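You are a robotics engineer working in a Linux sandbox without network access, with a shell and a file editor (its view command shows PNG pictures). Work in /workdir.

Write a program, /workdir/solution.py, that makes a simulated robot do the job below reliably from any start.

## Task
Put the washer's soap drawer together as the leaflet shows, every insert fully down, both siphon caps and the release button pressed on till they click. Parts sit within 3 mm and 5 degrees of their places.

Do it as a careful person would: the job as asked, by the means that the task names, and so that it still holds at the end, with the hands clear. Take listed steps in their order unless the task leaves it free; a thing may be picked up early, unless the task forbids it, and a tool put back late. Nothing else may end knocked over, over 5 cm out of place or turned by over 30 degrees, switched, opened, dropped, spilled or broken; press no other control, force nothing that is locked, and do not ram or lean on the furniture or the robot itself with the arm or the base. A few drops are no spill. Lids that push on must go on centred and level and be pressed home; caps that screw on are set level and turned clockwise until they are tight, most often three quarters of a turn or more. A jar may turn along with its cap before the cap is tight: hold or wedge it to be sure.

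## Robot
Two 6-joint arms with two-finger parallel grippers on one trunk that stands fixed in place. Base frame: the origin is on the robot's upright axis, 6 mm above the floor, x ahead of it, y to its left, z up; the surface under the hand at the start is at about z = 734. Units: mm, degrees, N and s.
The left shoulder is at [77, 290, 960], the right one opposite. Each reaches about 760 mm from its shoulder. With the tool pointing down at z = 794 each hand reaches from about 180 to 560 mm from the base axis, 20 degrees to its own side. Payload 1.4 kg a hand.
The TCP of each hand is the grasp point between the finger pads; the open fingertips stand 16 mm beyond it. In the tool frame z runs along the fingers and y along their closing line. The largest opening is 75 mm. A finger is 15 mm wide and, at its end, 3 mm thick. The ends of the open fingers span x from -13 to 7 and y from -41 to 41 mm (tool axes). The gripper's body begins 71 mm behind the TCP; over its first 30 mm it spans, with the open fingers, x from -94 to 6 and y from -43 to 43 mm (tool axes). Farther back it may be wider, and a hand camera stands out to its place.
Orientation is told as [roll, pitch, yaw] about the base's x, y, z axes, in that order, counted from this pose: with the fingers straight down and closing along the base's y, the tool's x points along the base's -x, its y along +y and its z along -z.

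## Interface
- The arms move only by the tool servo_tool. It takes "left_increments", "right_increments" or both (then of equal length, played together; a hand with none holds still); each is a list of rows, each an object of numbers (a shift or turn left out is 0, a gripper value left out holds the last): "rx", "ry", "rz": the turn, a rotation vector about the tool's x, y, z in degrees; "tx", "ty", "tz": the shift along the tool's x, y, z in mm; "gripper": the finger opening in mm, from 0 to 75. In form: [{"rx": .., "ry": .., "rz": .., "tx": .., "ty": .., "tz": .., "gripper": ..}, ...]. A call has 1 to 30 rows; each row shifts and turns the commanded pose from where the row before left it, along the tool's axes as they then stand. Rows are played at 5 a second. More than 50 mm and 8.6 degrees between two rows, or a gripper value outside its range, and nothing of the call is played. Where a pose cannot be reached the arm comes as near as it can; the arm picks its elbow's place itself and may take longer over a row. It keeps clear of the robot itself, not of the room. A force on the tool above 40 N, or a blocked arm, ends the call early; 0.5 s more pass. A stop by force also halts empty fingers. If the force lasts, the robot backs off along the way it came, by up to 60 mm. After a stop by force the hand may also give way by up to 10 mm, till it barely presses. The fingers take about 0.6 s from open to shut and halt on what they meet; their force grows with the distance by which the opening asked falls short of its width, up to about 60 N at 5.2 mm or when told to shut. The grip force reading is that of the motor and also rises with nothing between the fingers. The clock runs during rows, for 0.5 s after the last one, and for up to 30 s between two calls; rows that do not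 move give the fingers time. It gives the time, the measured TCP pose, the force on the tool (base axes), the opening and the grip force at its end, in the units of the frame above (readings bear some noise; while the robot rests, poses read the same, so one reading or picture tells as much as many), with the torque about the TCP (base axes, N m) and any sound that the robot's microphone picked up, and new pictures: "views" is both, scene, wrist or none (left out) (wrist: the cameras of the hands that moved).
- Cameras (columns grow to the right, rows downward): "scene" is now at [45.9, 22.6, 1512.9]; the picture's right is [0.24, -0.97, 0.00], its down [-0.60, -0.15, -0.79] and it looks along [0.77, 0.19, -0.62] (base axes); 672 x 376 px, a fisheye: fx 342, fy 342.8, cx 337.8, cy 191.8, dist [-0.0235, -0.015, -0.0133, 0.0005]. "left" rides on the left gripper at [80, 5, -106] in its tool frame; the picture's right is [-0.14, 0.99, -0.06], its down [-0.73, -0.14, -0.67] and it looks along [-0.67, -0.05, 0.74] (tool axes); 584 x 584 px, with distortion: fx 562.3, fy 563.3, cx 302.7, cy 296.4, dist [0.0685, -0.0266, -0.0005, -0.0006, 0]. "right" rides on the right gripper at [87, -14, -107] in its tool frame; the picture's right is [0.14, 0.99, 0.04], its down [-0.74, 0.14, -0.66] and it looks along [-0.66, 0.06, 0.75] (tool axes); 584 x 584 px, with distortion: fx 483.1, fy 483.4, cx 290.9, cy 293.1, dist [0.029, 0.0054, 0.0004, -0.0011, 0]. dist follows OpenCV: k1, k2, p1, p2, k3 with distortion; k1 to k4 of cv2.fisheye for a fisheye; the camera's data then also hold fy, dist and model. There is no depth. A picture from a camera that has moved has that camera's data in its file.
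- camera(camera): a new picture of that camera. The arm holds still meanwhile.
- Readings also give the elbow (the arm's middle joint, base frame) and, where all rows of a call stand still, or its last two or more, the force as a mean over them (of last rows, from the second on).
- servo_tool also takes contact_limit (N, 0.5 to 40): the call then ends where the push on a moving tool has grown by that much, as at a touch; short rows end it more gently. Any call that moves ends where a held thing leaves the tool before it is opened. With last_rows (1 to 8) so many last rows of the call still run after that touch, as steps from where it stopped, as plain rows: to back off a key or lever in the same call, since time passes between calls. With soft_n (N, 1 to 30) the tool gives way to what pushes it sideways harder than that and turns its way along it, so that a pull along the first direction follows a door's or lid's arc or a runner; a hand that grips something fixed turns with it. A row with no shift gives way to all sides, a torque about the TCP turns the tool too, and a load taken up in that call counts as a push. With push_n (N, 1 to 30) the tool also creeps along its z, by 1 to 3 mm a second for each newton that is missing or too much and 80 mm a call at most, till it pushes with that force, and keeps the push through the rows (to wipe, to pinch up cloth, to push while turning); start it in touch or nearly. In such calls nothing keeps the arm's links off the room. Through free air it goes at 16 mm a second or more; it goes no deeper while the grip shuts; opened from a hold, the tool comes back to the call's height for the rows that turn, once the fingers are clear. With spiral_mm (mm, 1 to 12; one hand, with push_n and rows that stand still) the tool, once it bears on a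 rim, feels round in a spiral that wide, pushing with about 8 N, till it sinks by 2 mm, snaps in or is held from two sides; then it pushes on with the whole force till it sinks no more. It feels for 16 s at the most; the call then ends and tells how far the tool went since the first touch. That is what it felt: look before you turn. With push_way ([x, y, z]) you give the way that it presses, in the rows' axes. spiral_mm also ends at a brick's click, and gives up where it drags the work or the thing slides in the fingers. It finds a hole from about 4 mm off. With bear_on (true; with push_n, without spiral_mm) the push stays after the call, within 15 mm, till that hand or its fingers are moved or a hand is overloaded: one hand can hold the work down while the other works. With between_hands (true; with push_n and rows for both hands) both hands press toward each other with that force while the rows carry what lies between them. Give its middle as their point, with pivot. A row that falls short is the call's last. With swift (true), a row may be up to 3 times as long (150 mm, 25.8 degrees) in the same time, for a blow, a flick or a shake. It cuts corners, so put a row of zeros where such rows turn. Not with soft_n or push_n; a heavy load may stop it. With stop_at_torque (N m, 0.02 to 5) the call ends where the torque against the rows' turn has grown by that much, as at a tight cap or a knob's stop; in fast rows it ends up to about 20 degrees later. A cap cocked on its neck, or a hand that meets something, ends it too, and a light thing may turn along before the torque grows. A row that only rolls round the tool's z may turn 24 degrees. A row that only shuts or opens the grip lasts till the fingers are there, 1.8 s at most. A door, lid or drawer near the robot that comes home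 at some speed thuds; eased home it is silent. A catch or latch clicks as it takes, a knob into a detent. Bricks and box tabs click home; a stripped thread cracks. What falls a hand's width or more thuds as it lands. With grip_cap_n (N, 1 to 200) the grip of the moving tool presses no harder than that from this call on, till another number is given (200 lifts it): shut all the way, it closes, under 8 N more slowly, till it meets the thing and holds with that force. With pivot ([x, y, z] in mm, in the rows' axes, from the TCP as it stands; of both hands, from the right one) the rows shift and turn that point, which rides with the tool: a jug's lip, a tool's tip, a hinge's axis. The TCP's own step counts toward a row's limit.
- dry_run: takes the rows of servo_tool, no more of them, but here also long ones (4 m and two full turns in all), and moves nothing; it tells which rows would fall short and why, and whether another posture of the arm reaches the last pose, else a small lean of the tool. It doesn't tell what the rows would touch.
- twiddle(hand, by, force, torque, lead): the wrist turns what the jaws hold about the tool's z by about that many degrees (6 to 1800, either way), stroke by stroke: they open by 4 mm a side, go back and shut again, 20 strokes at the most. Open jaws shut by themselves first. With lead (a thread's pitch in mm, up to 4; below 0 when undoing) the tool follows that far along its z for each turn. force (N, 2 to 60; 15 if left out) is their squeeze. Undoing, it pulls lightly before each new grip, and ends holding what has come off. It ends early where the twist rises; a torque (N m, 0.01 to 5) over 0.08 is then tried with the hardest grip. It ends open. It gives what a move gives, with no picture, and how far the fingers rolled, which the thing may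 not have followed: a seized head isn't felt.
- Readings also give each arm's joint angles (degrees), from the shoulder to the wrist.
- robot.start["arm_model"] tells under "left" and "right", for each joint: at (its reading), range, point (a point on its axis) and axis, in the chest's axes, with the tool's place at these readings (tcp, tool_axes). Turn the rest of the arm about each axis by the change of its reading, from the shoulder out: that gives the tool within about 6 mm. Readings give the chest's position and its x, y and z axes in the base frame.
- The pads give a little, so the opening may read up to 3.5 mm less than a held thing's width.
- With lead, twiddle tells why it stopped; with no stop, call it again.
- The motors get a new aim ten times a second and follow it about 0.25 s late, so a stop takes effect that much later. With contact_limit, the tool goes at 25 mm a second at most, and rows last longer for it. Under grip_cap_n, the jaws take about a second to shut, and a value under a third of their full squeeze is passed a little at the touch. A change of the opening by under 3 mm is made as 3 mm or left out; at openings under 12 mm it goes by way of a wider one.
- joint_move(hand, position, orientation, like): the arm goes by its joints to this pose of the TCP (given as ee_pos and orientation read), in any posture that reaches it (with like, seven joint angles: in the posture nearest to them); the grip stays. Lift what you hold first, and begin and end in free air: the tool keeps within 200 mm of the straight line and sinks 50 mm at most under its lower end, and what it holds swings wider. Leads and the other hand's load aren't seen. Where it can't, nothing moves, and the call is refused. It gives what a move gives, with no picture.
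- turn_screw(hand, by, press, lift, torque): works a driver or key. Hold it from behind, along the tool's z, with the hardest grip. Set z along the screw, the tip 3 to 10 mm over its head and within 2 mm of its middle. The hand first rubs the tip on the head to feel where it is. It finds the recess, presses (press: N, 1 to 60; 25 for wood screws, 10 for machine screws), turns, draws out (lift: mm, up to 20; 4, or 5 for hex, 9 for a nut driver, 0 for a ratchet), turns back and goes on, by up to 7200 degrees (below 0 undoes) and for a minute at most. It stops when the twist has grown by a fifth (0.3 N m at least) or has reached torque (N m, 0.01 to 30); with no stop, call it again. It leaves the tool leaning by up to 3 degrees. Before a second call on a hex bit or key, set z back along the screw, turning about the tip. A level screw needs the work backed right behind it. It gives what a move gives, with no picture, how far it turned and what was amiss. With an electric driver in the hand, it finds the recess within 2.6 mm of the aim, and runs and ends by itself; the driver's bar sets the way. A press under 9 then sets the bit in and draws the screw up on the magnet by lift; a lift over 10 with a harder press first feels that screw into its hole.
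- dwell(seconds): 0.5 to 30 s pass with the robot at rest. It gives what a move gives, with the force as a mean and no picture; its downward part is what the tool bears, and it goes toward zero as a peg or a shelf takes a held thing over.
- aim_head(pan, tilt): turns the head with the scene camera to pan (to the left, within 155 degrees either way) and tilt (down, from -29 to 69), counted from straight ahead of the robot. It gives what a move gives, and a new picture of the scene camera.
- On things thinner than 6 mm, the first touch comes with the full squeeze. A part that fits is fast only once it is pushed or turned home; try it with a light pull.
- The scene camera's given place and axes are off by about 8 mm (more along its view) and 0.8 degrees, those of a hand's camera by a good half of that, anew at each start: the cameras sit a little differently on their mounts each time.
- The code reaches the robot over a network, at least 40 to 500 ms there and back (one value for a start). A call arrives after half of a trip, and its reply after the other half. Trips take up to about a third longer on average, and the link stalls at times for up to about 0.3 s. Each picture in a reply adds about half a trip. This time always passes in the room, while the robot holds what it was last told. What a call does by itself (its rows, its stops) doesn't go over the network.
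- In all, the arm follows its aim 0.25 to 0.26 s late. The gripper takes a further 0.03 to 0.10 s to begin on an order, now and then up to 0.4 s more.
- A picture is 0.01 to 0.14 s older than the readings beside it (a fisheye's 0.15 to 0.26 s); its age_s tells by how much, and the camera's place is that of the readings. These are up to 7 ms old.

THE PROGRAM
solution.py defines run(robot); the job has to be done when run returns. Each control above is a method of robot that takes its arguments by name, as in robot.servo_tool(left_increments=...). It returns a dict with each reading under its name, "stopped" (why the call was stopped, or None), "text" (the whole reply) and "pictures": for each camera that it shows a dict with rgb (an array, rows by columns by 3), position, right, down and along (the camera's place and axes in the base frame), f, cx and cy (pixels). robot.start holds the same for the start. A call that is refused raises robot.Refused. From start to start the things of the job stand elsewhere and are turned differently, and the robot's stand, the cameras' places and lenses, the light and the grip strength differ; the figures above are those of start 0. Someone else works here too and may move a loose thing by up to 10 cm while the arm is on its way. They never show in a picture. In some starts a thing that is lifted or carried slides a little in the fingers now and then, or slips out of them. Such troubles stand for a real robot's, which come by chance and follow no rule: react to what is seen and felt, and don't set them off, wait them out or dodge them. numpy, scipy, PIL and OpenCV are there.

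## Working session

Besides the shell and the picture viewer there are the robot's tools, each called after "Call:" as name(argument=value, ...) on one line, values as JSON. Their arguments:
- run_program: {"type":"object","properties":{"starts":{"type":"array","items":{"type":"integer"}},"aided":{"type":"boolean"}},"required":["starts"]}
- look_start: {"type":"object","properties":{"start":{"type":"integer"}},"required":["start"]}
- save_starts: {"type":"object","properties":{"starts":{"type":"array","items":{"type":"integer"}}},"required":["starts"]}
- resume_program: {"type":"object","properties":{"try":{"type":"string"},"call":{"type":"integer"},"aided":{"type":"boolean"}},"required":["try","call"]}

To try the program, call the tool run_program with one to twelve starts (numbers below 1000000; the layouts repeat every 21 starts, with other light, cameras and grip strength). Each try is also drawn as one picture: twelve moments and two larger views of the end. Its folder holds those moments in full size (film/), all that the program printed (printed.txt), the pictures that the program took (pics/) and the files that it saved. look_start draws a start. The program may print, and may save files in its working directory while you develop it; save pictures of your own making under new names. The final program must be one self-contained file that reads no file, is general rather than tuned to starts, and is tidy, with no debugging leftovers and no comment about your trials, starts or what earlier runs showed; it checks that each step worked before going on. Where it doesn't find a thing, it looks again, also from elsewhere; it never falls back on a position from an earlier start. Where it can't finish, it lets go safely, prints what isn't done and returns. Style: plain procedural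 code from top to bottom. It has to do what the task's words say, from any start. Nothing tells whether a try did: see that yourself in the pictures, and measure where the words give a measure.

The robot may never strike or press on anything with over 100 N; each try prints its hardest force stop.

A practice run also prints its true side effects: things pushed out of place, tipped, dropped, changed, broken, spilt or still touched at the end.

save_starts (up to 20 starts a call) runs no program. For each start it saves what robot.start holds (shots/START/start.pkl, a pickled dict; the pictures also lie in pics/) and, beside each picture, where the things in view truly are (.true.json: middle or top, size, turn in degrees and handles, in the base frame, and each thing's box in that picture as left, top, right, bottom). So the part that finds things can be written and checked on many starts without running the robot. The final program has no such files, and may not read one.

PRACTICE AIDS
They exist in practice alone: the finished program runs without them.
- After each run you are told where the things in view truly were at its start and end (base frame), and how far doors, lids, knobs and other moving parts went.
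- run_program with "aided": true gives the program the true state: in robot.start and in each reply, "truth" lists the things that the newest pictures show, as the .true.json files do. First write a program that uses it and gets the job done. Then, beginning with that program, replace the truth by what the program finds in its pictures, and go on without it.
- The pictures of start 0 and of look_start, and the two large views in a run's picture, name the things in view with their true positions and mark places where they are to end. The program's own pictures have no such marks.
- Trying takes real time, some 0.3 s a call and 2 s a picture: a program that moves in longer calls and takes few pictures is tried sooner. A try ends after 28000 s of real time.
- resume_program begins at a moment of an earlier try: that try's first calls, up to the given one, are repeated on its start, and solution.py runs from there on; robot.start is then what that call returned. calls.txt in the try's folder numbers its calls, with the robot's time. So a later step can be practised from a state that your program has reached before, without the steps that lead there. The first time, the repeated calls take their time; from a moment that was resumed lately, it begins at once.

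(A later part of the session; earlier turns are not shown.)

```bash
cd /workdir && cat src/e_arm.py src/f_look.py
```

```text
# ---------------------------------------------------------------------------
# Moving. The joints are springs with dry friction, so each is commanded
# a little beyond where it should stop; that lead is learnt along the way.
# ---------------------------------------------------------------------------
STIFFNESS = np.radians([80.0, 80.0, 80.0, 10.0, 10.0, 10.0])
FIRST_LEADS = np.array([[-0.3, -1.6, -1.0, -0.5, -0.75, -0.8], [0.35, 1.2, 0.6, 0.65, 0.8, 0.8]])
SLOW_FRICTION = np.array([1, 1.35, 1, 1, 1, 1])
SHOULDER = np.eye(6)[1]
# An arm's errors: joint offsets, sag of the joints under load, the camera's mount, the arm's base.
ERROR_SPREADS = np.array([2, 2, 2, 3, 3, 3] + [0.1, 0.15, 0.15, 1, 1, 0.5] + [4] * 3 + [0.4] * 3 + [2] * 3 + [0.4] * 3)


class Trouble(Exception):
    """A step did not go as planned."""


def weight_torques(hand, q):
    """Roughly the torques (N m) that hold the arm up."""
    def energy(angles):
        elbow = 264 * np.cos(np.radians(angles[1]))
        wrist = elbow + (turn(Y * (angles[1] + angles[2] - 90)) @ (245, 0, 60))[2]
        return 0.00981 * (0.9 * apply(forward(hand, angles), (-40, 0, -100))[2] + wrist + 1.5 * elbow)
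    return (np.array([energy(q + step) for step in np.eye(6) * 0.01]) - energy(q)) / np.radians(0.01)


def model_tool(hand, q, errors=None, torques=None):
    """Where the tool is, by the arm's known errors, when the joints read q."""
    errors = ARMS[hand]["errors"] if errors is None else errors
    torques = weight_torques(hand, q) if torques is None else torques
    return nudged(forward(hand, q + errors[:6] - errors[6:12] * torques), errors[18:], np.array([60, 300 * SIDE[hand], 960]))


def true_tool(hand, q):
    """The same, mended by what the hand's camera saw last if that was near by."""
    tool, (seen_at, step) = model_tool(hand, q), ARMS[hand]["mend"]
    return nudged(tool, step * np.exp(-(norm(tool[:3, 3] - seen_at) / 150) ** 4), seen_at)


def tool_now(hand):
    return true_tool(hand, ARMS[hand]["q"])


def joints_for(hand, tool):
    """The joint readings at which the tool really has this pose, or None."""
    q = inverse(hand, tool) - ARMS[hand]["offsets"]
    for _ in range(3):
        if np.isfinite(q).all():
            q = q + inverse(hand, tool) - inverse(hand, true_tool(hand, q))
    return q if (q > JOINT_LOW + 1).all() and (q < JOINT_HIGH - 1).all() and q[2] > 20 else None


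def balls_at(hand, q):
    return arm_balls(hand, q + ARMS[hand]["offsets"], ARMS[hand]["gap"])


def other_hand(hand):
    return HANDS[hand == "left"]


def note_readings(reply):
    WORLD["sounds"] += re.findall(r"snap|click|pop", " ".join(re.findall(r"heard:.*", reply.get("text", ""))))
    for hand in HANDS:
        if hand + "_ee_pos" in reply:
            q = inverse(hand, read_pose(reply, hand))
            ARMS[hand].update(gap=reply[hand + "_finger_gap"], force=np.array(reply[hand + "_ft_force"]))
            if np.isfinite(q).all():
                ARMS[hand]["q"] = q


def jump(robot, hand, tool):
    """A free move by the joints, which also makes the commanded pose known."""
    angles = Rotation.from_matrix(tool[:3, :3] @ DOWN).as_euler("xyz", degrees=True)
    note_readings(robot.joint_move(hand=hand, position=tool[:3, 3].tolist(), orientation=angles.tolist()))
    ARMS[hand].update(aim=inverse(hand, tool), astray=False)


def play(robot, hand, aims, gap=None):
    """Command one set of joint angles after the other."""
    arm, rows = ARMS[hand], []
    for aim in np.clip(aims, JOINT_LOW, JOINT_HIGH):
        whole = inv(forward(hand, arm["aim"])) @ forward(hand, aim)
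        count = int(max(norm(whole[:3, 3]) / 47, norm(turn_vector(whole)) / 8.3)) + 1
        tools = [forward(hand, q) for q in np.linspace(arm["aim"], aim, count + 1)]
        for change in (inv(a) @ b for a, b in zip(tools, tools[1:])):
            rows.append(dict(zip(("tx", "ty", "tz", "rx", "ry", "rz"), np.r_[change[:3, 3], turn_vector(change)].tolist())))
        arm["aim"] = aim
    if gap is not None:
        rows[0]["gripper"] = float(np.clip(gap, 0, WIDE_OPEN))
    for first in range(0, len(rows), 30):
        reply = robot.servo_tool(**{hand + "_increments": rows[first:first + 30]})
        note_readings(reply)
        if reply["stopped"] or "out of reach" in reply["text"]:
            arm.update(aim=arm["q"], astray=True)
            raise Trouble(f"the {hand} arm was stopped: {reply['stopped'] or 'out of reach'}")


def lead_for(hand, change, slow=False):
    """The commands' lead that moves joints the way of the change and leaves the others at rest."""
    down, up = ARMS[hand]["leads"]
    return (up + down) / 2 + (up - down) / 2 * np.sign(change) * (np.abs(change) > 0.15) * (SLOW_FRICTION if slow else 1)


def relax(robot, hand, gap=None):
    """Gently take the tension out of the joints, and set the fingers."""
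    tense, slack = ARMS[hand]["aim"], ARMS[hand]["q"] + lead_for(hand, np.zeros(6))
    play(robot, hand, list(np.linspace(tense, slack, int(np.abs(tense - slack).max()) + 2)[1:]) + [slack], gap)


def jog(robot, hand, way):
    """The smallest move of the shoulder, down (1) or up (-1). Tells whether the tool was free to go."""
    before = ARMS[hand]["q"]
    for extra in (0.85, 1.25, 1.8):
        play(robot, hand, [before + lead_for(hand, way * SHOULDER) + way * extra * SHOULDER] * 2)
        if way * (ARMS[hand]["q"] - before)[1] > 0.25:
            return True
    return False


def follow(robot, hand, path, stride=35.0, gap=None, learn=True):
    """Go through the joint angles of a path, the tool by about the stride (mm) a row."""
    arm = ARMS[hand]
    corners, aims = [arm["q"]] + list(path), []
    for start, end in zip(corners, corners[1:]):
        sweep = jacobian(hand, (start + end) / 2) @ (end - start)
        count = int(max(norm(sweep[:3]) / stride, norm(sweep[3:]) / min(7.5, stride / 2))) + 1
        aims += list(np.linspace(start, end, count + 1)[1 if aims else 0:] + lead_for(hand, end - start, not learn))
    play(robot, hand, aims + aims[-1:] * 2, gap)
    if learn:
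        for joint in np.flatnonzero(np.abs(corners[-1] - corners[-2]) > 1):
            way = int(corners[-1][joint] > corners[-2][joint])
            surprise = arm["aim"][joint] - arm["q"][joint] - arm["leads"][way, joint]
            arm["leads"][way, joint] += 0.3 * np.clip(surprise, -0.7, 0.7)


def go_straight(robot, hand, goal, stride=10.0, learn=False):
    start = tool_now(hand)
    step = difference(goal, start, start[:3, 3])
    shares = np.linspace(0, 1, int(norm(step[:3]) / 25) + 2)[1:]
    path = [joints_for(hand, nudged(start, step * share, start[:3, 3])) for share in shares]
    if path[-1] is None:
        raise Trouble(f"the {hand} hand cannot reach its goal")
    follow(robot, hand, [q for q in path if q is not None], stride, learn=learn)


def point_slopes(hand, point):
    """The Jacobian of a point that rides with the tool."""
    slopes = jacobian(hand, ARMS[hand]["q"] + ARMS[hand]["offsets"])
    slopes[:3] += np.cross(np.radians(slopes[3:].T), tool_now(hand)[:3, :3] @ point).T
    return slopes


def lead_for_force(hand, point, force):
    """The commands' lead with which a point of the tool exerts a force (N)."""
    return np.degrees(point_slopes(hand, point)[:3].T @ force) / 1000 / STIFFNESS


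def wrist_change(hand, goal, point, lowered=False):
    """The change of the wrist's joints that brings a point of the tool over its place in the goal pose, and the
    miss that it mends. If the shoulder is yet to lower the tool to the goal, its arc is allowed for."""
    here, slopes = tool_now(hand), point_slopes(hand, point)
    miss = difference(goal, here, apply(here, point))
    rows, joints = ([0, 1, 5, 2], [3, 4, 5, 1]) if lowered else ([0, 1, 5], [3, 4, 5])
    change = np.r_[0, 0, 0, np.linalg.lstsq(slopes[np.ix_(rows, joints)], miss[rows], rcond=0.01)[0][:3]]
    return change, miss - lowered * slopes[:, 1] * miss[2] / slopes[2, 1]


def nudge_wrist(robot, hand, change, boost, extra=0.0):
    """Turn the wrist's joints a little. The boost grows for those that lag."""
    before, way = ARMS[hand]["q"], np.sign(change) * (np.abs(change) > (1, 1, 1, 0.06, 0.08, 0.25))
    sides = (way > 0).astype(int), np.arange(6)
    change = np.clip(change, -2, 2) * np.abs(way)
    play(robot, hand, [before + change + lead_for(hand, way) + way * boost[sides] + extra] * 2)
    boost[sides] += 0.8 * np.clip(way * (before + change - ARMS[hand]["q"]), -0.3, 0.5)


def settle(robot, hand, goal, point=PINCH, tolerance=1.0, lowered=False, tries=7):
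    """Bring a point of the tool over its place in the goal pose. The large joints move in jerks,
    so this is left to the wrist. Gives what is left to go."""
    boost = np.zeros((2, 6))
    change, miss = wrist_change(hand, goal, point, lowered)
    for _ in range(tries):
        if norm(miss[:2]) < tolerance and abs(miss[5]) < tolerance:
            break
        nudge_wrist(robot, hand, change, boost)
        change, miss = wrist_change(hand, goal, point, lowered)
    return miss


def raised(hand, q, height):
    """Joint angles with the tool so much higher, leaning outwards as far as the wrist needs it."""
    tool, across = forward(hand, q), turn(Z * q[0]) @ Y
    for lean in range(0, 60, 4):
        high = inverse(hand, nudged(tool, np.r_[height * Z, -lean * across], tool[:3, 3]))
        if (high > np.minimum(q, JOINT_LOW + 3) - 0.1).all() and (high < np.maximum(q, JOINT_HIGH - 3) + 0.1).all() \
                and high[2] > min(q[2] - 1, 30):
            return high
    return q - (0, height / 8, 0, 0, 0, 0)


def path_room(hand, path, obstacles):
    """The least free space of an arm along a path of joint angles."""
    poses = np.vstack([np.linspace(a, b, int(np.abs((b - a) * (2, 2, 2, 1, 1, 0.6)).max() / 3) + 2)
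                       for a, b in zip(path, path[1:])])
    balls = np.vstack([balls_at(hand, q) for q in poses])
    other = balls_at(other_hand(hand), ARMS[other_hand(hand)]["q"])
    return clearances(balls, obstacles + [(GROUND, WORLD["board"])]).min(), ball_gap(balls, other)


def parked(hand):
    return inverse(hand, pose((270, 450 * SIDE[hand], 980), DOWN))


def travel(robot, hand, goal, gap=None, yielding=True):
    """Go to these joint angles over all that stands in the way; the other arm makes room if it must."""
    if goal is None:
        raise Trouble(f"the {hand} hand cannot reach its goal")
    if ARMS[hand]["astray"]:
        rise(robot, hand, 70)
        jump(robot, hand, forward(hand, np.clip(ARMS[hand]["q"], JOINT_LOW + 2, JOINT_HIGH - 2)))
    start, obstacles, choices = ARMS[hand]["q"], obstacles_besides(), []
    wanted = min(18, path_room(hand, [start] * 2, obstacles)[0] - 3, path_room(hand, [goal] * 2, obstacles)[0] - 3)
    least = 30 if norm((forward(hand, goal) - forward(hand, start))[:2]) < 50 else 85
    for height, drawn_in in ((least, 0), (110, 0), (140, 0), (100, 25), (180, 0), (150, 45), (60, 0)):
        ends = [raised(hand, q, max(WORLD["board"][2, 3] + height - (balls_at(hand, q) @ (0, 0, 1, -1)).min(), 0))
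                for q in (start, goal)]
        over = [ends[0], (ends[0] + ends[1]) / 2 + drawn_in * np.array([0, -1, 1, 0, 0, 0]), ends[1]]
        path = [start] + over + [goal]
        room, apart = path_room(hand, path, obstacles)
        choices.append((min(room - wanted, path_room(hand, over, obstacles)[0] - 18, FAR if yielding else apart - 30), apart, path))
        if choices[-1][0] >= 0:
            break
    margin, apart, path = max(choices, key=lambda choice: choice[0])
    if margin < -15:
        raise Trouble(f"there is no free way for the {hand} hand")
    if apart < 30 and yielding and norm(goal - parked(hand)) > 1:
        travel(robot, other_hand(hand), parked(other_hand(hand)))
    follow(robot, hand, [q for before, q in zip(path, path[1:]) if np.abs(q - before).max() > 0.01] or [goal], gap=gap)


def come_over(robot, hand, goal, height, gap=None):
    """Travel to so high above a tool pose, leaning if it is not to be reached otherwise."""
    high, low = joints_for(hand, shifted(goal, height * Z)), joints_for(hand, goal)
    travel(robot, hand, raised(hand, low, height) if high is None and low is not None else high, gap)


def rise(robot, hand, height, stride=10.0):
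    """Lift the tool straight up."""
    q = ARMS[hand]["q"]
    follow(robot, hand, [raised(hand, q, h) for h in np.linspace(0, height, int(height / 25) + 2)[1:]], stride, learn=False)


# ---------------------------------------------------------------------------
# Looking, and learning the arms' and cameras' errors from the drawer
# ---------------------------------------------------------------------------
GAZE = unit((-0.48, 0, 0.88))


def finger_edges(gap):
    """The sharp edges of both fingers as a shape in the tool frame."""
    shape = {"boxes": np.zeros((0, 6)), "rounds": np.zeros((0, 5)), "insets": np.zeros((0, 3))}
    lines = [(np.add(ends, (0, gap / 2, 0)) * (1, side, 1), count) for side in (1, -1) for *ends, count in (
        ((-8.1, 0, 15), (-46.6, 1.98, -30), 40), ((6, 3.23, 15), (6, 6.95, -6), 14), ((6, 0, 16), (-3, 0, 16), 6),
        ((6, 8.34, -12), (6, 20.05, -40), 20), ((6, -0.44, 15), (6, 2.79, -40), 20))]
    shape["points"] = np.vstack([np.linspace(*ends, count + 2)[1:-1] for ends, count in lines])
    shape["tangents"] = np.vstack([np.tile(unit(ends[1] - ends[0]), (count, 1)) for ends, count in lines])
    return shape


def hand_blocks(gap):
    """Eight-cornered blocks that make up the fingers and the body of a hand, in its tool frame."""
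    levels = np.r_[np.arange(16, -40, -4), -48, -68]
    backs = np.interp(-levels, (-16, 33, 48), (-7.5, -50, -95))
    thicknesses = np.interp(-levels, (-16, 6, 20, 48), (3.2, 7, 13, 27))
    slices = np.array([[(x, gap / 2 + y, z) for x in (back, 6) for y in (0, thickness)]
                       for z, back, thickness in zip(levels, backs, thicknesses)])
    finger = np.concatenate([slices[:-1], slices[1:]], 1)
    return np.vstack([finger, finger * (1, -1, 1), [[(x, y, z) for x in (-95, -12) for y in (-52, 52) for z in (-54, -95)]]])


def mask_arms(view, own=None):
    """Note where the arms hide the scene in a view."""
    cube = np.array([(x, y, z) for x in (-1, 1) for y in (-1, 1) for z in (-1, 1)])
    blocks = []
    for hand in HANDS:
        blocks += list(apply(tool_now(hand), hand_blocks(ARMS[hand]["gap"])))
        if hand != own:
            blocks += [ball[:3] + cube * ball[3] for ball in balls_at(hand, ARMS[hand]["q"]) if ball[3] > 20]
    local = apply(inv(view["pose"]), blocks)
    nearest = norm(local, axis=-1).min(1)
    hidden = np.full(view["range"].shape, FAR, np.float32)
    for index in np.argsort(-nearest):
        if local[index, :, 2].min() > 10:
            cv2.fillConvexPoly(hidden, cv2.convexHull(project(view, blocks[index]).astype(np.int32)), nearest[index])
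    view["range"] = np.minimum(view["range"], cv2.erode(hidden, np.ones((7, 7), np.uint8)))


def hand_view(robot, hand):
    view = make_view(robot.camera(camera=hand)["pictures"][hand])
    view.update(camera=hand, q=ARMS[hand]["q"], gap=ARMS[hand]["gap"], pose=tool_now(hand) @ ARMS[hand]["mount"])
    mask_arms(view, hand)
    return view


def view_joints(hand, target, azimuths, distance, elevation=58, lowest=95, avoid=None):
    """Joint angles from which a hand's camera sees the target about as wished, and how far they miss the wish."""
    tools, costs = [], []
    for azimuth in range(0, 360, 15):
        askew = np.abs((azimuth - np.array(azimuths) + 180) % 360 - 180).min()
        for slope in range(26, 90, 8):
            rotation = turn(Z * azimuth) @ turn(Y * (slope - 61)) @ DOWN
            for away in distance + np.arange(0, 300, 25):
                tools.append(pose(target - rotation @ (ARMS[hand]["mount"][:3, 3] + GAZE * away), rotation))
                costs.append((askew / 25) ** 2 + ((slope - elevation) / 16) ** 2 + ((away - distance) / 70) ** 2)
    costs = np.array(costs) + posture_cost(hand, np.array(tools))
    for index in np.argsort(costs)[:np.isfinite(costs).sum()]:
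        balls = arm_balls(hand, inverse(hand, tools[index]))
        if ((balls @ (0, 0, 1, -1)).min() > WORLD["board"][2, 3] + lowest
                and (avoid is None or ball_gap(balls, avoid) > 45) and clearances(balls, obstacles_besides()).min() > 25):
            return joints_for(hand, tools[index]), costs[index]
    return None, np.inf


def look_at(robot, hand, target, azimuths, distance, elevation=58, lowest=95):
    travel(robot, hand, view_joints(hand, target, azimuths, distance, elevation, lowest)[0], WIDE_OPEN)
    return hand_view(robot, hand)


def search_about(view, shape, place, radius, roll):
    """Fit a shape whose pose is known within about the radius (mm) and the roll (degrees)."""
    right, down, along = view["pose"][:3, :3].T
    seen = apply(place, shape["points"])
    seen = seen[in_sight(view, seen)]
    pivot = seen.mean(0) if len(seen) else place[:3, 3]
    pixel = norm(pivot - view["pose"][:3, 3]) / view["focal"][0]
    shifts, guesses = shift_grid(radius, 2.5 * pixel, right, down), [(9.0, place)]
    for angle in np.linspace(-roll, roll, 2 * int(roll / 1.5) + 1):
        for depth in np.arange(-int(radius / 16), int(radius / 16) + 1) * 8:
            guess = nudged(place, np.r_[along * depth, along * angle], pivot)
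            scores = score_shifts(view, shape, guess, shifts, 4, 300)
            guesses.append((scores.max(), shifted(guess, shifts[scores.argmax()])))
    guesses.sort(key=lambda guess: -guess[0])
    belief = trust([radius / 2] * 3 + [max(roll / 2, 0.7)] * 3)
    fits = [fit_edges([view], shape, guess, belief, (6, 4, 3, 2, 1.5), expected=place, pivot=pivot) for _, guess in guesses[:5]]
    return max(fits, key=lambda fit: fit["score"])


def find_station(view):
    """The drawer on its board in a view of the head: the best fit over all places and turns within reach."""
    shifts, guesses = shift_grid(330, 9), []
    for yaw in range(-126, -50, 4):
        guess = pose((470, -40, 750), turn(Z * yaw))
        scores = score_shifts(view, STATION, guess, shifts, 5, 260)
        guesses.append((scores.max(), shifted(guess, shifts[scores.argmax()])))
    guesses.sort(key=lambda guess: -guess[0])
    fits = [fit_edges([view], STATION, guess, trust([20, 20, 15, 1, 1, 5]), (5, 4, 3, 2, 2, 1.5)) for _, guess in guesses[:6]]
    return max(fits, key=lambda fit: fit["score"])


def find_leaflet(view):
    shifts, guesses = shift_grid(220, 5), []
    for yaw in range(-30, 31, 3):
        guess = WORLD["board"] @ pose((80, 230, -BOARD_THICKNESS), turn(Z * yaw) @ turn(X * -LEAFLET_LEAN))
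        scores = score_shifts(view, LEAFLET, guess, shifts, 4)
        guesses.append((scores.max(), shifted(guess, shifts[scores.argmax()])))
    guesses.sort(key=lambda guess: -guess[0])
    fits = [fit_edges([view], LEAFLET, guess, trust([10, 10, 0.5, 1, 4, 3])) for _, guess in guesses[:4]]
    return max(fits, key=lambda fit: fit["score"])


def fit_fingers(hand, views):
    """Find the camera's true place on the hand from the fingers in its pictures."""
    arm, shape = ARMS[hand], finger_edges(views[0]["gap"])
    views = [dict(view, pose=arm["given mount"], blur=None, range=np.full_like(view["range"], FAR)) for view in views]
    right, down, along = arm["given mount"][:3, :3].T
    shifts = np.vstack([shift_grid(15, 0.6, right, down) + along * depth for depth in np.arange(-14, 15, 2)])
    scores = sum(score_shifts(view, shape, np.eye(4), shifts, 3, 70) for view in views[:2])
    fit = fit_edges(views, shape, pose(shifts[scores.argmax()]), trust(ERROR_SPREADS[12:18]), expected=np.eye(4))
    if fit["score"] > 0.5:
        arm["fingers"] = {"mount": inv(fit["pose"]) @ arm["given mount"], "pivot": fit["pivot"],
                          "weights": root_information(fit, [0.2] * 3 + [0.2] * 3)}
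        arm["mount"] = arm["fingers"]["mount"]


def root_information(fit, floor):
    """Weights for the misses of a fitted pose, which is never better than the floor (mm and degrees)."""
    spread = inv(fit["information"] + 1e-4 * np.eye(6)) + np.diag(np.square(floor))
    return np.linalg.cholesky(inv((spread + spread.T) / 2)).T


def mount_with(hand, errors):
    given = ARMS[hand]["given mount"]
    return nudged(given, errors[12:18], given[:3, 3])


def calibration_misses(values, hand):
    """Weighted misses of what a hand's camera saw, for the drawer's place (four values) and the arm's errors."""
    drawer, errors = pose(values[:3], turn(Z * values[3])), values[4:]
    mount, misses = mount_with(hand, errors), [errors / ERROR_SPREADS]
    if "fingers" in ARMS[hand]:
        seen = ARMS[hand]["fingers"]
        misses.append(seen["weights"] @ difference(mount, seen["mount"], seen["pivot"]))
    for seen in WORLD["sightings"]:
        if seen["hand"] == hand:
            place = model_tool(hand, seen["q"], errors, seen["torques"]) @ mount @ seen["drawer"]
            misses.append(seen["weights"] @ difference(place, drawer, seen["pivot"]))
    return np.concatenate(misses)


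def calibrate():
    """Find the drawer's true pose and both arms' errors from all sightings so far."""
    values = np.concatenate([WORLD["station"]] + [ARMS[hand]["errors"] for hand in HANDS])
    own = {"left": np.arange(28), "right": np.r_[:4, 28:52]}
    for _ in range(2):
        information, pull = np.zeros((52, 52)), np.zeros(52)
        information[:4, :4] = np.diag(1 / np.square([12, 12, 12, 1.0]))
        pull[:4] = information[:4, :4] @ (WORLD["station by head"] - values[:4])
        for hand, some in own.items():
            misses = calibration_misses(values[some], hand)
            slopes = np.array([calibration_misses(values[some] + step, hand) - misses for step in np.eye(28) * 0.01]) / 0.01
            information[np.ix_(some, some)] += slopes @ slopes.T
            pull[some] -= slopes @ misses
        values = values + np.linalg.solve(information, pull)
    drawer = pose(values[:3], turn(Z * values[3]))
    WORLD.update(station=values[:4], leaflet=drawer @ inv(WORLD["board"]) @ WORLD["leaflet"], board=drawer, drawer=drawer)
    for hand, some in own.items():
        errors = values[some[4:]]
        sag = errors[6:12] * weight_torques(hand, np.array([0, 50, 65, 55, 0, 0]))
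        ARMS[hand].update(errors=errors, offsets=errors[:6] - sag, mount=mount_with(hand, errors))


def head_view(robot):
    """A view of the head, for which the arms must be parked, and the board's pose as it has it."""
    for pan in (-8, 15, -30):
        view = dict(make_view(robot.aim_head(pan=pan, tilt=54)["pictures"]["scene"]), camera="scene")
        mask_arms(view)
        fit = find_station(view)
        if fit["score"] > 0.35:
            return view, fit["pose"]
    raise Trouble("the drawer is not to be seen")


def azimuth_of(direction):
    return float(np.degrees(np.arctan2(direction[1], direction[0])))


def get_bearings(robot):
    """Park the arms and find the drawer and the leaflet with the head."""
    note_readings(robot.start)
    for hand in HANDS:
        view = dict(make_view(robot.start["pictures"][hand]), gap=ARMS[hand]["gap"])
        mount = inv(read_pose(robot.start, hand)) @ view["pose"]
        ARMS[hand].update({"given mount": mount}, mount=mount, errors=np.zeros(24), offsets=np.zeros(6),
                          leads=FIRST_LEADS.copy(), held=None, mend=(np.zeros(3), np.zeros(6)))
        fit_fingers(hand, [view])
        jump(robot, hand, forward(hand, parked(hand)))
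    view, board = head_view(robot)
    station = np.r_[board[:3, 3], azimuth_of(board[:3, 0])]
    WORLD.update({"station by head": station}, station=station, board=board, drawer=board)
    WORLD.update(leaflet=find_leaflet(view)["pose"], views=[dict(view, board=inv(view["pose"]) @ board)])
    calibrate()


def overview(robot):
    """Park the arms and look with the head. If the board has moved, all on it has moved along."""
    for hand in HANDS:
        travel(robot, hand, parked(hand))
    view, board = head_view(robot)
    change = np.r_[board[:3, 3], azimuth_of(board[:3, 0])] - WORLD["station by head"]
    log("overview", change)
    if norm(change[:2]) > 4 or abs(change[3]) > 1:
        move = nudged(np.eye(4), np.r_[change[:2], 0, 0, 0, change[3]], WORLD["board"][:3, 3])
        for part in others_than(None):
            if ground_height(part["pose"][:3, 3]) > WORLD["board"][2, 3] - 1:
                part["pose"] = move @ part["pose"]
        WORLD.update({"station by head": WORLD["station by head"] + change},
                     board=move @ WORLD["board"], drawer=move @ WORLD["drawer"])
    return dict(view, pose=WORLD["board"] @ inv(board) @ view["pose"])


# Views over the whole board: hand, target in the drawer's frame, azimuth, distance, elevation.
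TOUR = [("right", (10, 0), 20, 360, 55), ("right", (0, 30), 90, 300, 55), ("right", (0, 100), 50, 330, 75),
        ("right", (50, 10), -40, 270, 62), ("right", (260, 100), -20, 360, 60), ("right", (270, -60), -30, 360, 65),
        ("right", (220, 0), 100, 360, 45),
        ("left", (-30, 0), -30, 360, 55), ("left", (-60, 20), -95, 290, 62), ("left", (-210, 30), -85, 360, 50),
        ("left", (-250, 50), -10, 360, 58), ("left", (-260, 30), 75, 340, 55)]


def survey(robot):
    """Look over the board with both hands, and calibrate them on the way."""
    for hand in HANDS:
        views = []
        for _, target, azimuth, distance, elevation in (stop for stop in TOUR if stop[0] == hand):
            known = sum(seen["hand"] == hand for seen in WORLD["sightings"])
            view = look_at(robot, hand, apply(WORLD["board"], (*target, 25)), [azimuth], distance, elevation, 95 if known else 130)
            fit = search_about(view, STATION, WORLD["board"], *((60, 9), (24, 3), (12, 1.5))[min(known, 2)])
            views.append(view)
            log("tour", hand, target, round(fit["score"], 2), fit["count"], difference(fit["pose"], WORLD["board"], fit["pivot"]))
            if fit["score"] > 0.5 and fit["count"] > 120:
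                WORLD["sightings"].append({"hand": hand, "q": view["q"], "torques": weight_torques(hand, view["q"]),
                                           "drawer": inv(view["pose"]) @ fit["pose"], "pivot": fit["pivot"],
                                           "weights": root_information(fit, [0.7] * 3 + [0.15] * 3)})
                calibrate()
        if sum(seen["hand"] == hand for seen in WORLD["sightings"]) < 2:
            raise Trouble(f"the {hand} hand's camera does not find the drawer")
        fit_fingers(hand, views)
        WORLD["views"] += views
        travel(robot, hand, parked(hand))
    calibrate()
    for view in WORLD["views"]:
        hand = view["camera"]
        view["pose"] = true_tool(hand, view["q"]) @ ARMS[hand]["mount"] if hand in HANDS else WORLD["board"] @ inv(view["board"])
```

```bash
cd /workdir && cat src/g_find.py
```

```text
# ---------------------------------------------------------------------------
# Finding the parts: roughly by their colours, exactly by their edges
# ---------------------------------------------------------------------------
# Middle and spread of log(red / green) and log(blue / green), with the drawer counted as grey.
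COLOURS = [("blue", -0.6, 0.43, 0.28, 0.14), ("warm", 0.68, -0.95, 0.13, 0.3), ("warm", 0.22, -1.3, 0.13, 0.3),
           ("green", -0.48, -0.68, 0.2, 0.15), ("grey", 0.03, -0.04, 0.07, 0.08),
           ("ground", -0.22, -0.14, 0.07, 0.09), ("ground", 0.28, -0.39, 0.1, 0.12)]


def tints(rgb):
    levels = np.log(rgb + np.float32(3))
    return levels[..., ::2] - levels[..., 1:2]


def learn_casts(views):
    """Each camera's colour cast, from the white drawer."""
    points = apply(WORLD["drawer"], shift_grid(45, 8) * (2, 1, 0) + 40 * Z)
    for camera in {view["camera"] for view in views}:
        pixels = [pick_pixels(view["rgb"], project(view, points[in_sight(view, points)]))
                  for view in views if view["camera"] == camera]
        WORLD["casts"][camera] = np.median(tints(np.vstack(pixels)), 0)


def has_colour(view, colour):
    if "colours" not in view:
        a, b = np.moveaxis(tints(view["rgb"]) - WORLD["casts"][view["camera"]], -1, 0)
        view["colours"] = np.argmin([((a - a0) / sa) ** 2 + ((b - b0) / sb) ** 2 + 2 * float(np.log(sa * sb))
                                     for _, a0, b0, sa, sb in COLOURS], 0).astype(np.uint8)
    return np.array([entry[0] == colour for entry in COLOURS])[view["colours"]]


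def covered(view, shape, place):
    """The pixels that a shape covers, with a margin."""
    mask, points = np.zeros(view["range"].shape, np.uint8), apply(place, shape["points"])
    points = points[apply(inv(view["pose"]), points)[:, 2] > 20]
    if len(points):
        cv2.fillConvexPoly(mask, cv2.convexHull(project(view, points).astype(np.int32)), 1)
    return cv2.dilate(mask, np.ones((3, 3), np.uint8), iterations=1 if view["fisheye"] else 4) > 0


def beyond_table(view):
    """The pixels that show the room round the table."""
    top = cv2.erode(has_colour(view, "ground").astype(np.uint8), np.ones((5, 5), np.uint8))
    patches = [patch for patch in cv2.findContours(top, cv2.RETR_EXTERNAL, cv2.CHAIN_APPROX_SIMPLE)[0]
               if cv2.contourArea(patch) > 0.01 * top.size]
    return cv2.fillConvexPoly(top * 0, cv2.convexHull(np.vstack(patches)), 1) == 0 if patches else top < 0


def votes(view, part, place=None):
    """For each pixel 1 if it may show the part, -1 if it does not, and 0 if something known is in the way.
    With the part's rough pose, only what stands before it is in the way."""
    kind = KINDS[part["kind"]]
    matching, unknown = has_colour(view, kind["colour"]), view["range"] < FAR
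    if place is None:
        unknown |= covered(view, LEAFLET, WORLD["leaflet"]) | beyond_table(view)
    known = [(DRAWER, WORLD["drawer"], "grey")] + [(KINDS[other["kind"]]["shape"], other["pose"], KINDS[other["kind"]]["colour"])
                                                   for other in others_than(part)]
    for shape, where, colour in known:
        before = place is None or blocked(shape, apply(inv(where), view["pose"][:3, 3]),
                                          apply(inv(where) @ place, kind["shape"]["filling"])).any()
        unknown |= covered(view, shape, where) & np.where(matching, colour == kind["colour"], before)
    return cv2.GaussianBlur(np.where(unknown, 0, np.where(matching, 1, -1)).astype(np.float32), (0, 0), 1)


def singled_out(view, part, ballot):
    """A view with the votes for a part, and with only the edges next to that part's colour."""
    near = cv2.dilate(has_colour(view, KINDS[part["kind"]]["colour"]).astype(np.uint8), np.ones((9, 9), np.uint8))
    weight = (0.05 + 0.95 * cv2.GaussianBlur(near.astype(np.float32), (0, 0), 1))[..., None]
    return dict(view, gx=view["gx"] * weight, gy=view["gy"] * weight, ballot=ballot, blur=None)


def likely_spots(part, views, ballots, count=3):
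    """Points above the ground that have the part's colour in all views, the best first."""
    shape = KINDS[part["kind"]]["shape"]
    grid = np.stack(np.meshgrid(np.arange(170, 800, 5.0), np.arange(-600, 600, 5.0), [0.0], indexing="ij"), -1)[:, :, 0]
    grid[..., 2] = ground_height(grid)
    layers = [sum(pick_pixels(ballot, project(view, grid + height * Z)) for view, ballot in zip(views, ballots))
              for height in np.arange(5, shape["size"][2], 15)]
    merit, spots = ndimage.gaussian_filter(np.square(np.maximum(layers, 0)).sum(0), norm(shape["size"]) / 25), []
    for _ in range(count):
        if merit.max() > 0.01:
            spots.append(grid.reshape(-1, 3)[merit.argmax()])
            merit[norm(grid - spots[-1], axis=-1) < 0.4 * norm(shape["size"]) + 10] = 0
    return spots


def magnification(view, point):
    return view["focal"][0] / norm(view["pose"][:3, 3] - point)


def best_shift(shape, place, shifts, views, reluctance=0.0):
    """The best agreement of edges and colour over these shifts of a pose, and the pose that has it."""
    filling, scores = apply(place, shape["filling"][:30]) + shifts[:, None], -reluctance * norm(shifts, axis=1)
    for view in views:
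        blur = 2.5 * max(magnification(view, place[:3, 3]), 1.3)
        blur = view["blur"] if abs((view["blur"] or 0) - blur) < 1.5 else int(blur + 0.5)
        scores += (score_shifts(view, shape, place, shifts, blur, 70)
                   + 0.4 * pick_pixels(view["ballot"], project(view, filling)).mean(1))
    return scores.max(), shifted(place, shifts[scores.argmax()])


def colour_share(part, place, views, screens):
    """How much of a part at this pose has the part's colour, where it is in sight."""
    kind, hits = KINDS[part["kind"]], []
    points = apply(place, kind["shape"]["filling"])
    for view in views:
        hits += list(pick_pixels(has_colour(view, kind["colour"]), project(view, points[in_sight(view, points, screens)])))
    return np.sum(hits) / (len(hits) + 1)


def fit_part(part, views, place, belief, reaches=(7, 5, 3, 2, 1.5), expected=None, pivot=None):
    """An edge fit of a part, with a merit that also counts its colour."""
    screens = screens_for(part)
    fit = fit_edges(views, KINDS[part["kind"]]["shape"], place, belief, reaches, screens, expected, pivot)
    fit["merit"] = fit["score"] * min(colour_share(part, fit["pose"], views, screens) / 0.85, 1)
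    return fit


def leaning_guess(shape, place, views):
    """Tip a pose about, step by step, while that improves it."""
    shifts = np.vstack([shift_grid(5, 2.5) + height * Z for height in (-5, -2.5, 0, 2.5, 5)])
    score = -np.inf
    for angle in (10, 10, 10, 5, 5, 2.5):
        for axis in (X, -X, Y, -Y, Z, -Z):
            guess = best_shift(shape, nudged(place, np.r_[0, 0, 0, angle * axis], apply(place, shape["middle"])), shifts, views)
            score, place = max((score, place), guess, key=lambda choice: choice[0])
    return place


def pose_near(part, spot, views):
    """The best fit of a part that lies about this spot in any way."""
    kind = KINDS[part["kind"]]
    shape, size = kind["shape"], norm(kind["shape"]["size"])
    shifts, guesses = shift_grid(8 + size / 6, 1.5 + size / 60), []
    for rest in kind["rests"]:
        span = 360 // len(kind["alike"]) if abs(rest[2, 2]) > 0.9 else 360
        for yaw in np.arange(0, span, 15 if size < 50 else 7.5 if rest is UPRIGHT else 12):
            guesses.append(best_shift(shape, resting(shape, spot, turn(Z * yaw) @ rest), shifts, views))
    guesses.sort(key=lambda guess: -guess[0])
    distinct = []
    for _, guess in guesses:
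        if all(norm(turn_vector(guess @ inv(other))) > 25 for other in distinct):
            distinct.append(guess)
    fits = [fit_part(part, views, guess, trust([5, 5, 2, 0.3, 0.3, 8])) for guess in distinct[:3]]
    best = max(fits, key=lambda fit: fit["merit"])
    if best["merit"] < 0.55:
        for guess in distinct[:2]:
            fit = fit_part(part, views, leaning_guess(shape, guess, views), trust([4] * 6))
            best = fit if fit["merit"] > best["merit"] + 0.06 else best
    return best


def right_way_round(part, place, views, evidence=0.0):
    """A round part's pose with its underside at the end that shows a dark bore."""
    if KINDS[part["kind"]]["alike"] is not ALL_TURNS:
        return place, np.inf
    flipped = place @ pose(2 * KINDS[part["kind"]]["shape"]["middle"], UPSIDE_DOWN)
    ring = np.array([way[:3, 0] for way in ALL_TURNS])
    for sign, end in ((1, place), (-1, flipped)):
        bore, rim = apply(end, shift_grid(3, 1)), apply(end, ring * 6.5)
        for view in views:
            sight = end[:3, 3] - view["pose"][:3, 3]
            facing = unit(sight) @ end[:3, 2]
            if facing * 9 * view["focal"][0] / norm(sight) > 5 and in_sight(view, bore, screens_for(part)).all():
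                nudge = fit_part(part, [view], end, trust([2, 2, 2, 0.1, 0.1, 0.1]), (3, 2))["pose"] @ inv(end)
                dark, light = (np.median(pick_pixels(view["rgb"], project(view, apply(nudge, points))).mean(-1))
                               for points in (bore, rim))
                log("   end", sign, facing, dark / (light + 1))
                evidence += sign * facing * np.clip((0.75 - dark / (light + 1)) / 0.15, -1.2, 2)
    return place if evidence >= 0 else flipped, abs(evidence)


def locate(part, views):
    """Search these views for a part. Gives the best fit, or None."""
    ballots, best = [votes(view, part) for view in views], None
    for spot in likely_spots(part, views, ballots):
        near = spot + shift_grid(20, 10) + 15 * Z
        sharpness = [in_sight(view, near, screens_for(part)).mean() ** 2 * magnification(view, spot) for view in views]
        some = [index for index in np.argsort(sharpness)[::-1][:3] if sharpness[index] > 0.05]
        if some:
            fit = pose_near(part, spot, [singled_out(views[index], part, ballots[index]) for index in some])
            log("   spot", part["kind"], spot, np.array(some), fit["merit"], fit["score"])
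            best = fit if best is None or fit["merit"] > best["merit"] else best
            if best["merit"] > 0.4:
                break
    if best is None or best["merit"] < 0.2:
        return None
    best["pose"], best["sureness"] = right_way_round(part, best["pose"], views)
    return best


def track(part, views, place, belief, shifts, turns=((0, 0, 0),), pivot=None):
    """Fit a part that is near this pose, by about one of the shifts and turns."""
    shape, views = KINDS[part["kind"]]["shape"], [singled_out(view, part, votes(view, part, place)) for view in views]
    pivot = apply(place, shape["middle"]) if pivot is None else pivot
    guesses = [best_shift(shape, nudged(place, np.r_[0, 0, 0, angles], pivot), shifts, views, 0.005) for angles in turns]
    guesses.sort(key=lambda guess: -guess[0])
    fits = [fit_part(part, views, guess, belief, expected=place, pivot=pivot) for _, guess in guesses[:2] + [(0, place)]]
    fit = max(fits, key=lambda choice: choice["merit"] - 0.005 * norm(difference(choice["pose"], place, pivot)[:3]))
    keep("track", part["kind"], views, fit, place, belief, shifts, turns, pivot, WORLD["parts"], WORLD["drawer"])
    return fit


def track_lying(part, views):
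    tilted = np.abs(part["pose"][2, :3]).max() < 0.995 and abs(part["pose"][2, 2]) > 0.1
    belief = trust([4, 4, 1.0] + [3 if tilted else 0.3] * 2 + [5])
    return track(part, views, part["pose"], belief, shift_grid(12, 1.2), np.outer((-6, 0, 6), Z))


def mend(view, place, found):
    """Mend the poses of a hand's view and of its arm, knowing the true place of a thing that the view has at found."""
    arm, tool = ARMS[view["camera"]], model_tool(view["camera"], view["q"])
    view["pose"] = place @ inv(found) @ view["pose"]
    arm["mend"] = tool[:3, 3], difference(view["pose"] @ inv(arm["mount"]), tool, tool[:3, 3])


def shapes_in_hands():
    return [(KINDS[arm["held"]["kind"]]["shape"], tool_now(hand) @ arm["held"]["in_hand"])
            for hand, arm in ARMS.items() if arm["held"]]


def registered(view):
    """A hand's view, its pose mended by what it shows of the drawer and the board."""
    pivot = at_height(view, view["centre"] * (1, 0.6), WORLD["board"][2, 3])[0]
    fit = fit_edges([view], STATION, WORLD["board"], trust([2] * 3 + [0.3] * 3), (7, 5, 3, 2, 1.5),
                    shapes_besides() + shapes_in_hands(), pivot=pivot)
    log("  registered", fit["score"], fit["count"], difference(fit["pose"], WORLD["board"], pivot))
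    if fit["score"] > 0.5 and fit["count"] > 100:
        mend(view, WORLD["board"], fit["pose"])
    return view


def best_look(robot, target, azimuths, distance, elevation=58):
    """Look at a point with the hand that can do it best."""
    choices = {hand: view_joints(hand, target, azimuths, distance, elevation, 80) for hand in HANDS}
    hand = min(HANDS, key=lambda hand: choices[hand][1] + norm(tool_now(hand)[:3, 3] - target) / 600)
    travel(robot, hand, choices[hand][0], WIDE_OPEN)
    return registered(hand_view(robot, hand))


def inspect(robot, part):
    """Look closely at a part whose pose is known roughly. Tells whether it is there."""
    shape, views = KINDS[part["kind"]]["shape"], []
    azimuths, elevation = range(0, 360, 15), 58
    if part["pose"][2, 2] > 0.9 and shape["size"][0] < 0.2 * shape["size"][1]:
        azimuths, elevation = azimuth_of(part["pose"][:3, 0]) + np.array([-30, 0, 30, 150, 180, 210]), 50
    for _ in range(3):
        if part["sureness"] < 1 and abs(part["pose"][2, 2]) < 0.5:
            azimuths, elevation = azimuth_of(part["pose"][:3, 2]) + np.array([0, 180]) + (0, 25, -25)[len(views)], 45
        views.append(best_look(robot, apply(part["pose"], shape["middle"]), azimuths, 170 + norm(shape["size"]) / 2, elevation))
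        fit = track_lying(part, views)
        if fit["merit"] < 0.5:
            fit = max([fit, locate(part, views) or fit], key=lambda choice: choice["merit"])
        log("inspect", part["kind"], fit["merit"], difference(fit["pose"], part["pose"], fit["pivot"]))
        if fit["merit"] > 0.33:
            part["pose"], part["sureness"] = right_way_round(part, fit["pose"], views, part["sureness"] * ("sureness" not in fit))
            if part["sureness"] > 0.5 and (fit["merit"] > 0.5 or len(views) > 1):
                return True
        azimuths = azimuth_of(views[-1]["pose"][:3, 2]) + np.array([-70, 70])
    return fit["merit"] > 0.33


def search_for(robot, part):
    """Look for a part where the head sees its colour and where it was last, then all over the board."""
    head, views = overview(robot), []
    spots = likely_spots(part, [head], [votes(head, part)]) + [part[key] for key in ("last",) if key in part]
    stops = [(spot, azimuth, 300, 65) for spot in spots for azimuth in (-40, 40)]
    stops += [(apply(WORLD["board"], (*target, 25)), azimuth + 15, distance + 40, elevation + 10)
              for _, target, azimuth, distance, elevation in TOUR]
    for target, azimuth, distance, elevation in stops:
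        views = views[-3:] + [best_look(robot, target, [azimuth], distance, elevation)]
        fit = locate(part, [head] + views)
        if fit and fit["merit"] > 0.33:
            part.update(pose=fit["pose"], sureness=fit["sureness"])
            if inspect(robot, part):
                return
            part["pose"] = None
    raise Trouble(f"the {part['kind']} is not to be found")


def find_parts(robot):
    """Find all parts in the views of the survey, the larger of each colour first."""
    views = WORLD.pop("views")
    learn_casts(views)
    views = [registered(view) if view["camera"] in HANDS else view for view in views]
    for kind in ("grille", "strainer", "gate", "panel", "divider", "cap", "cap", "button"):
        part = {"kind": kind, "pose": None}
        WORLD["parts"].append(part)
        fit = locate(part, views)
        if fit and fit["merit"] > 0.33:
            part.update(pose=fit["pose"], sureness=fit["sureness"])
        else:
            search_for(robot, part)
```

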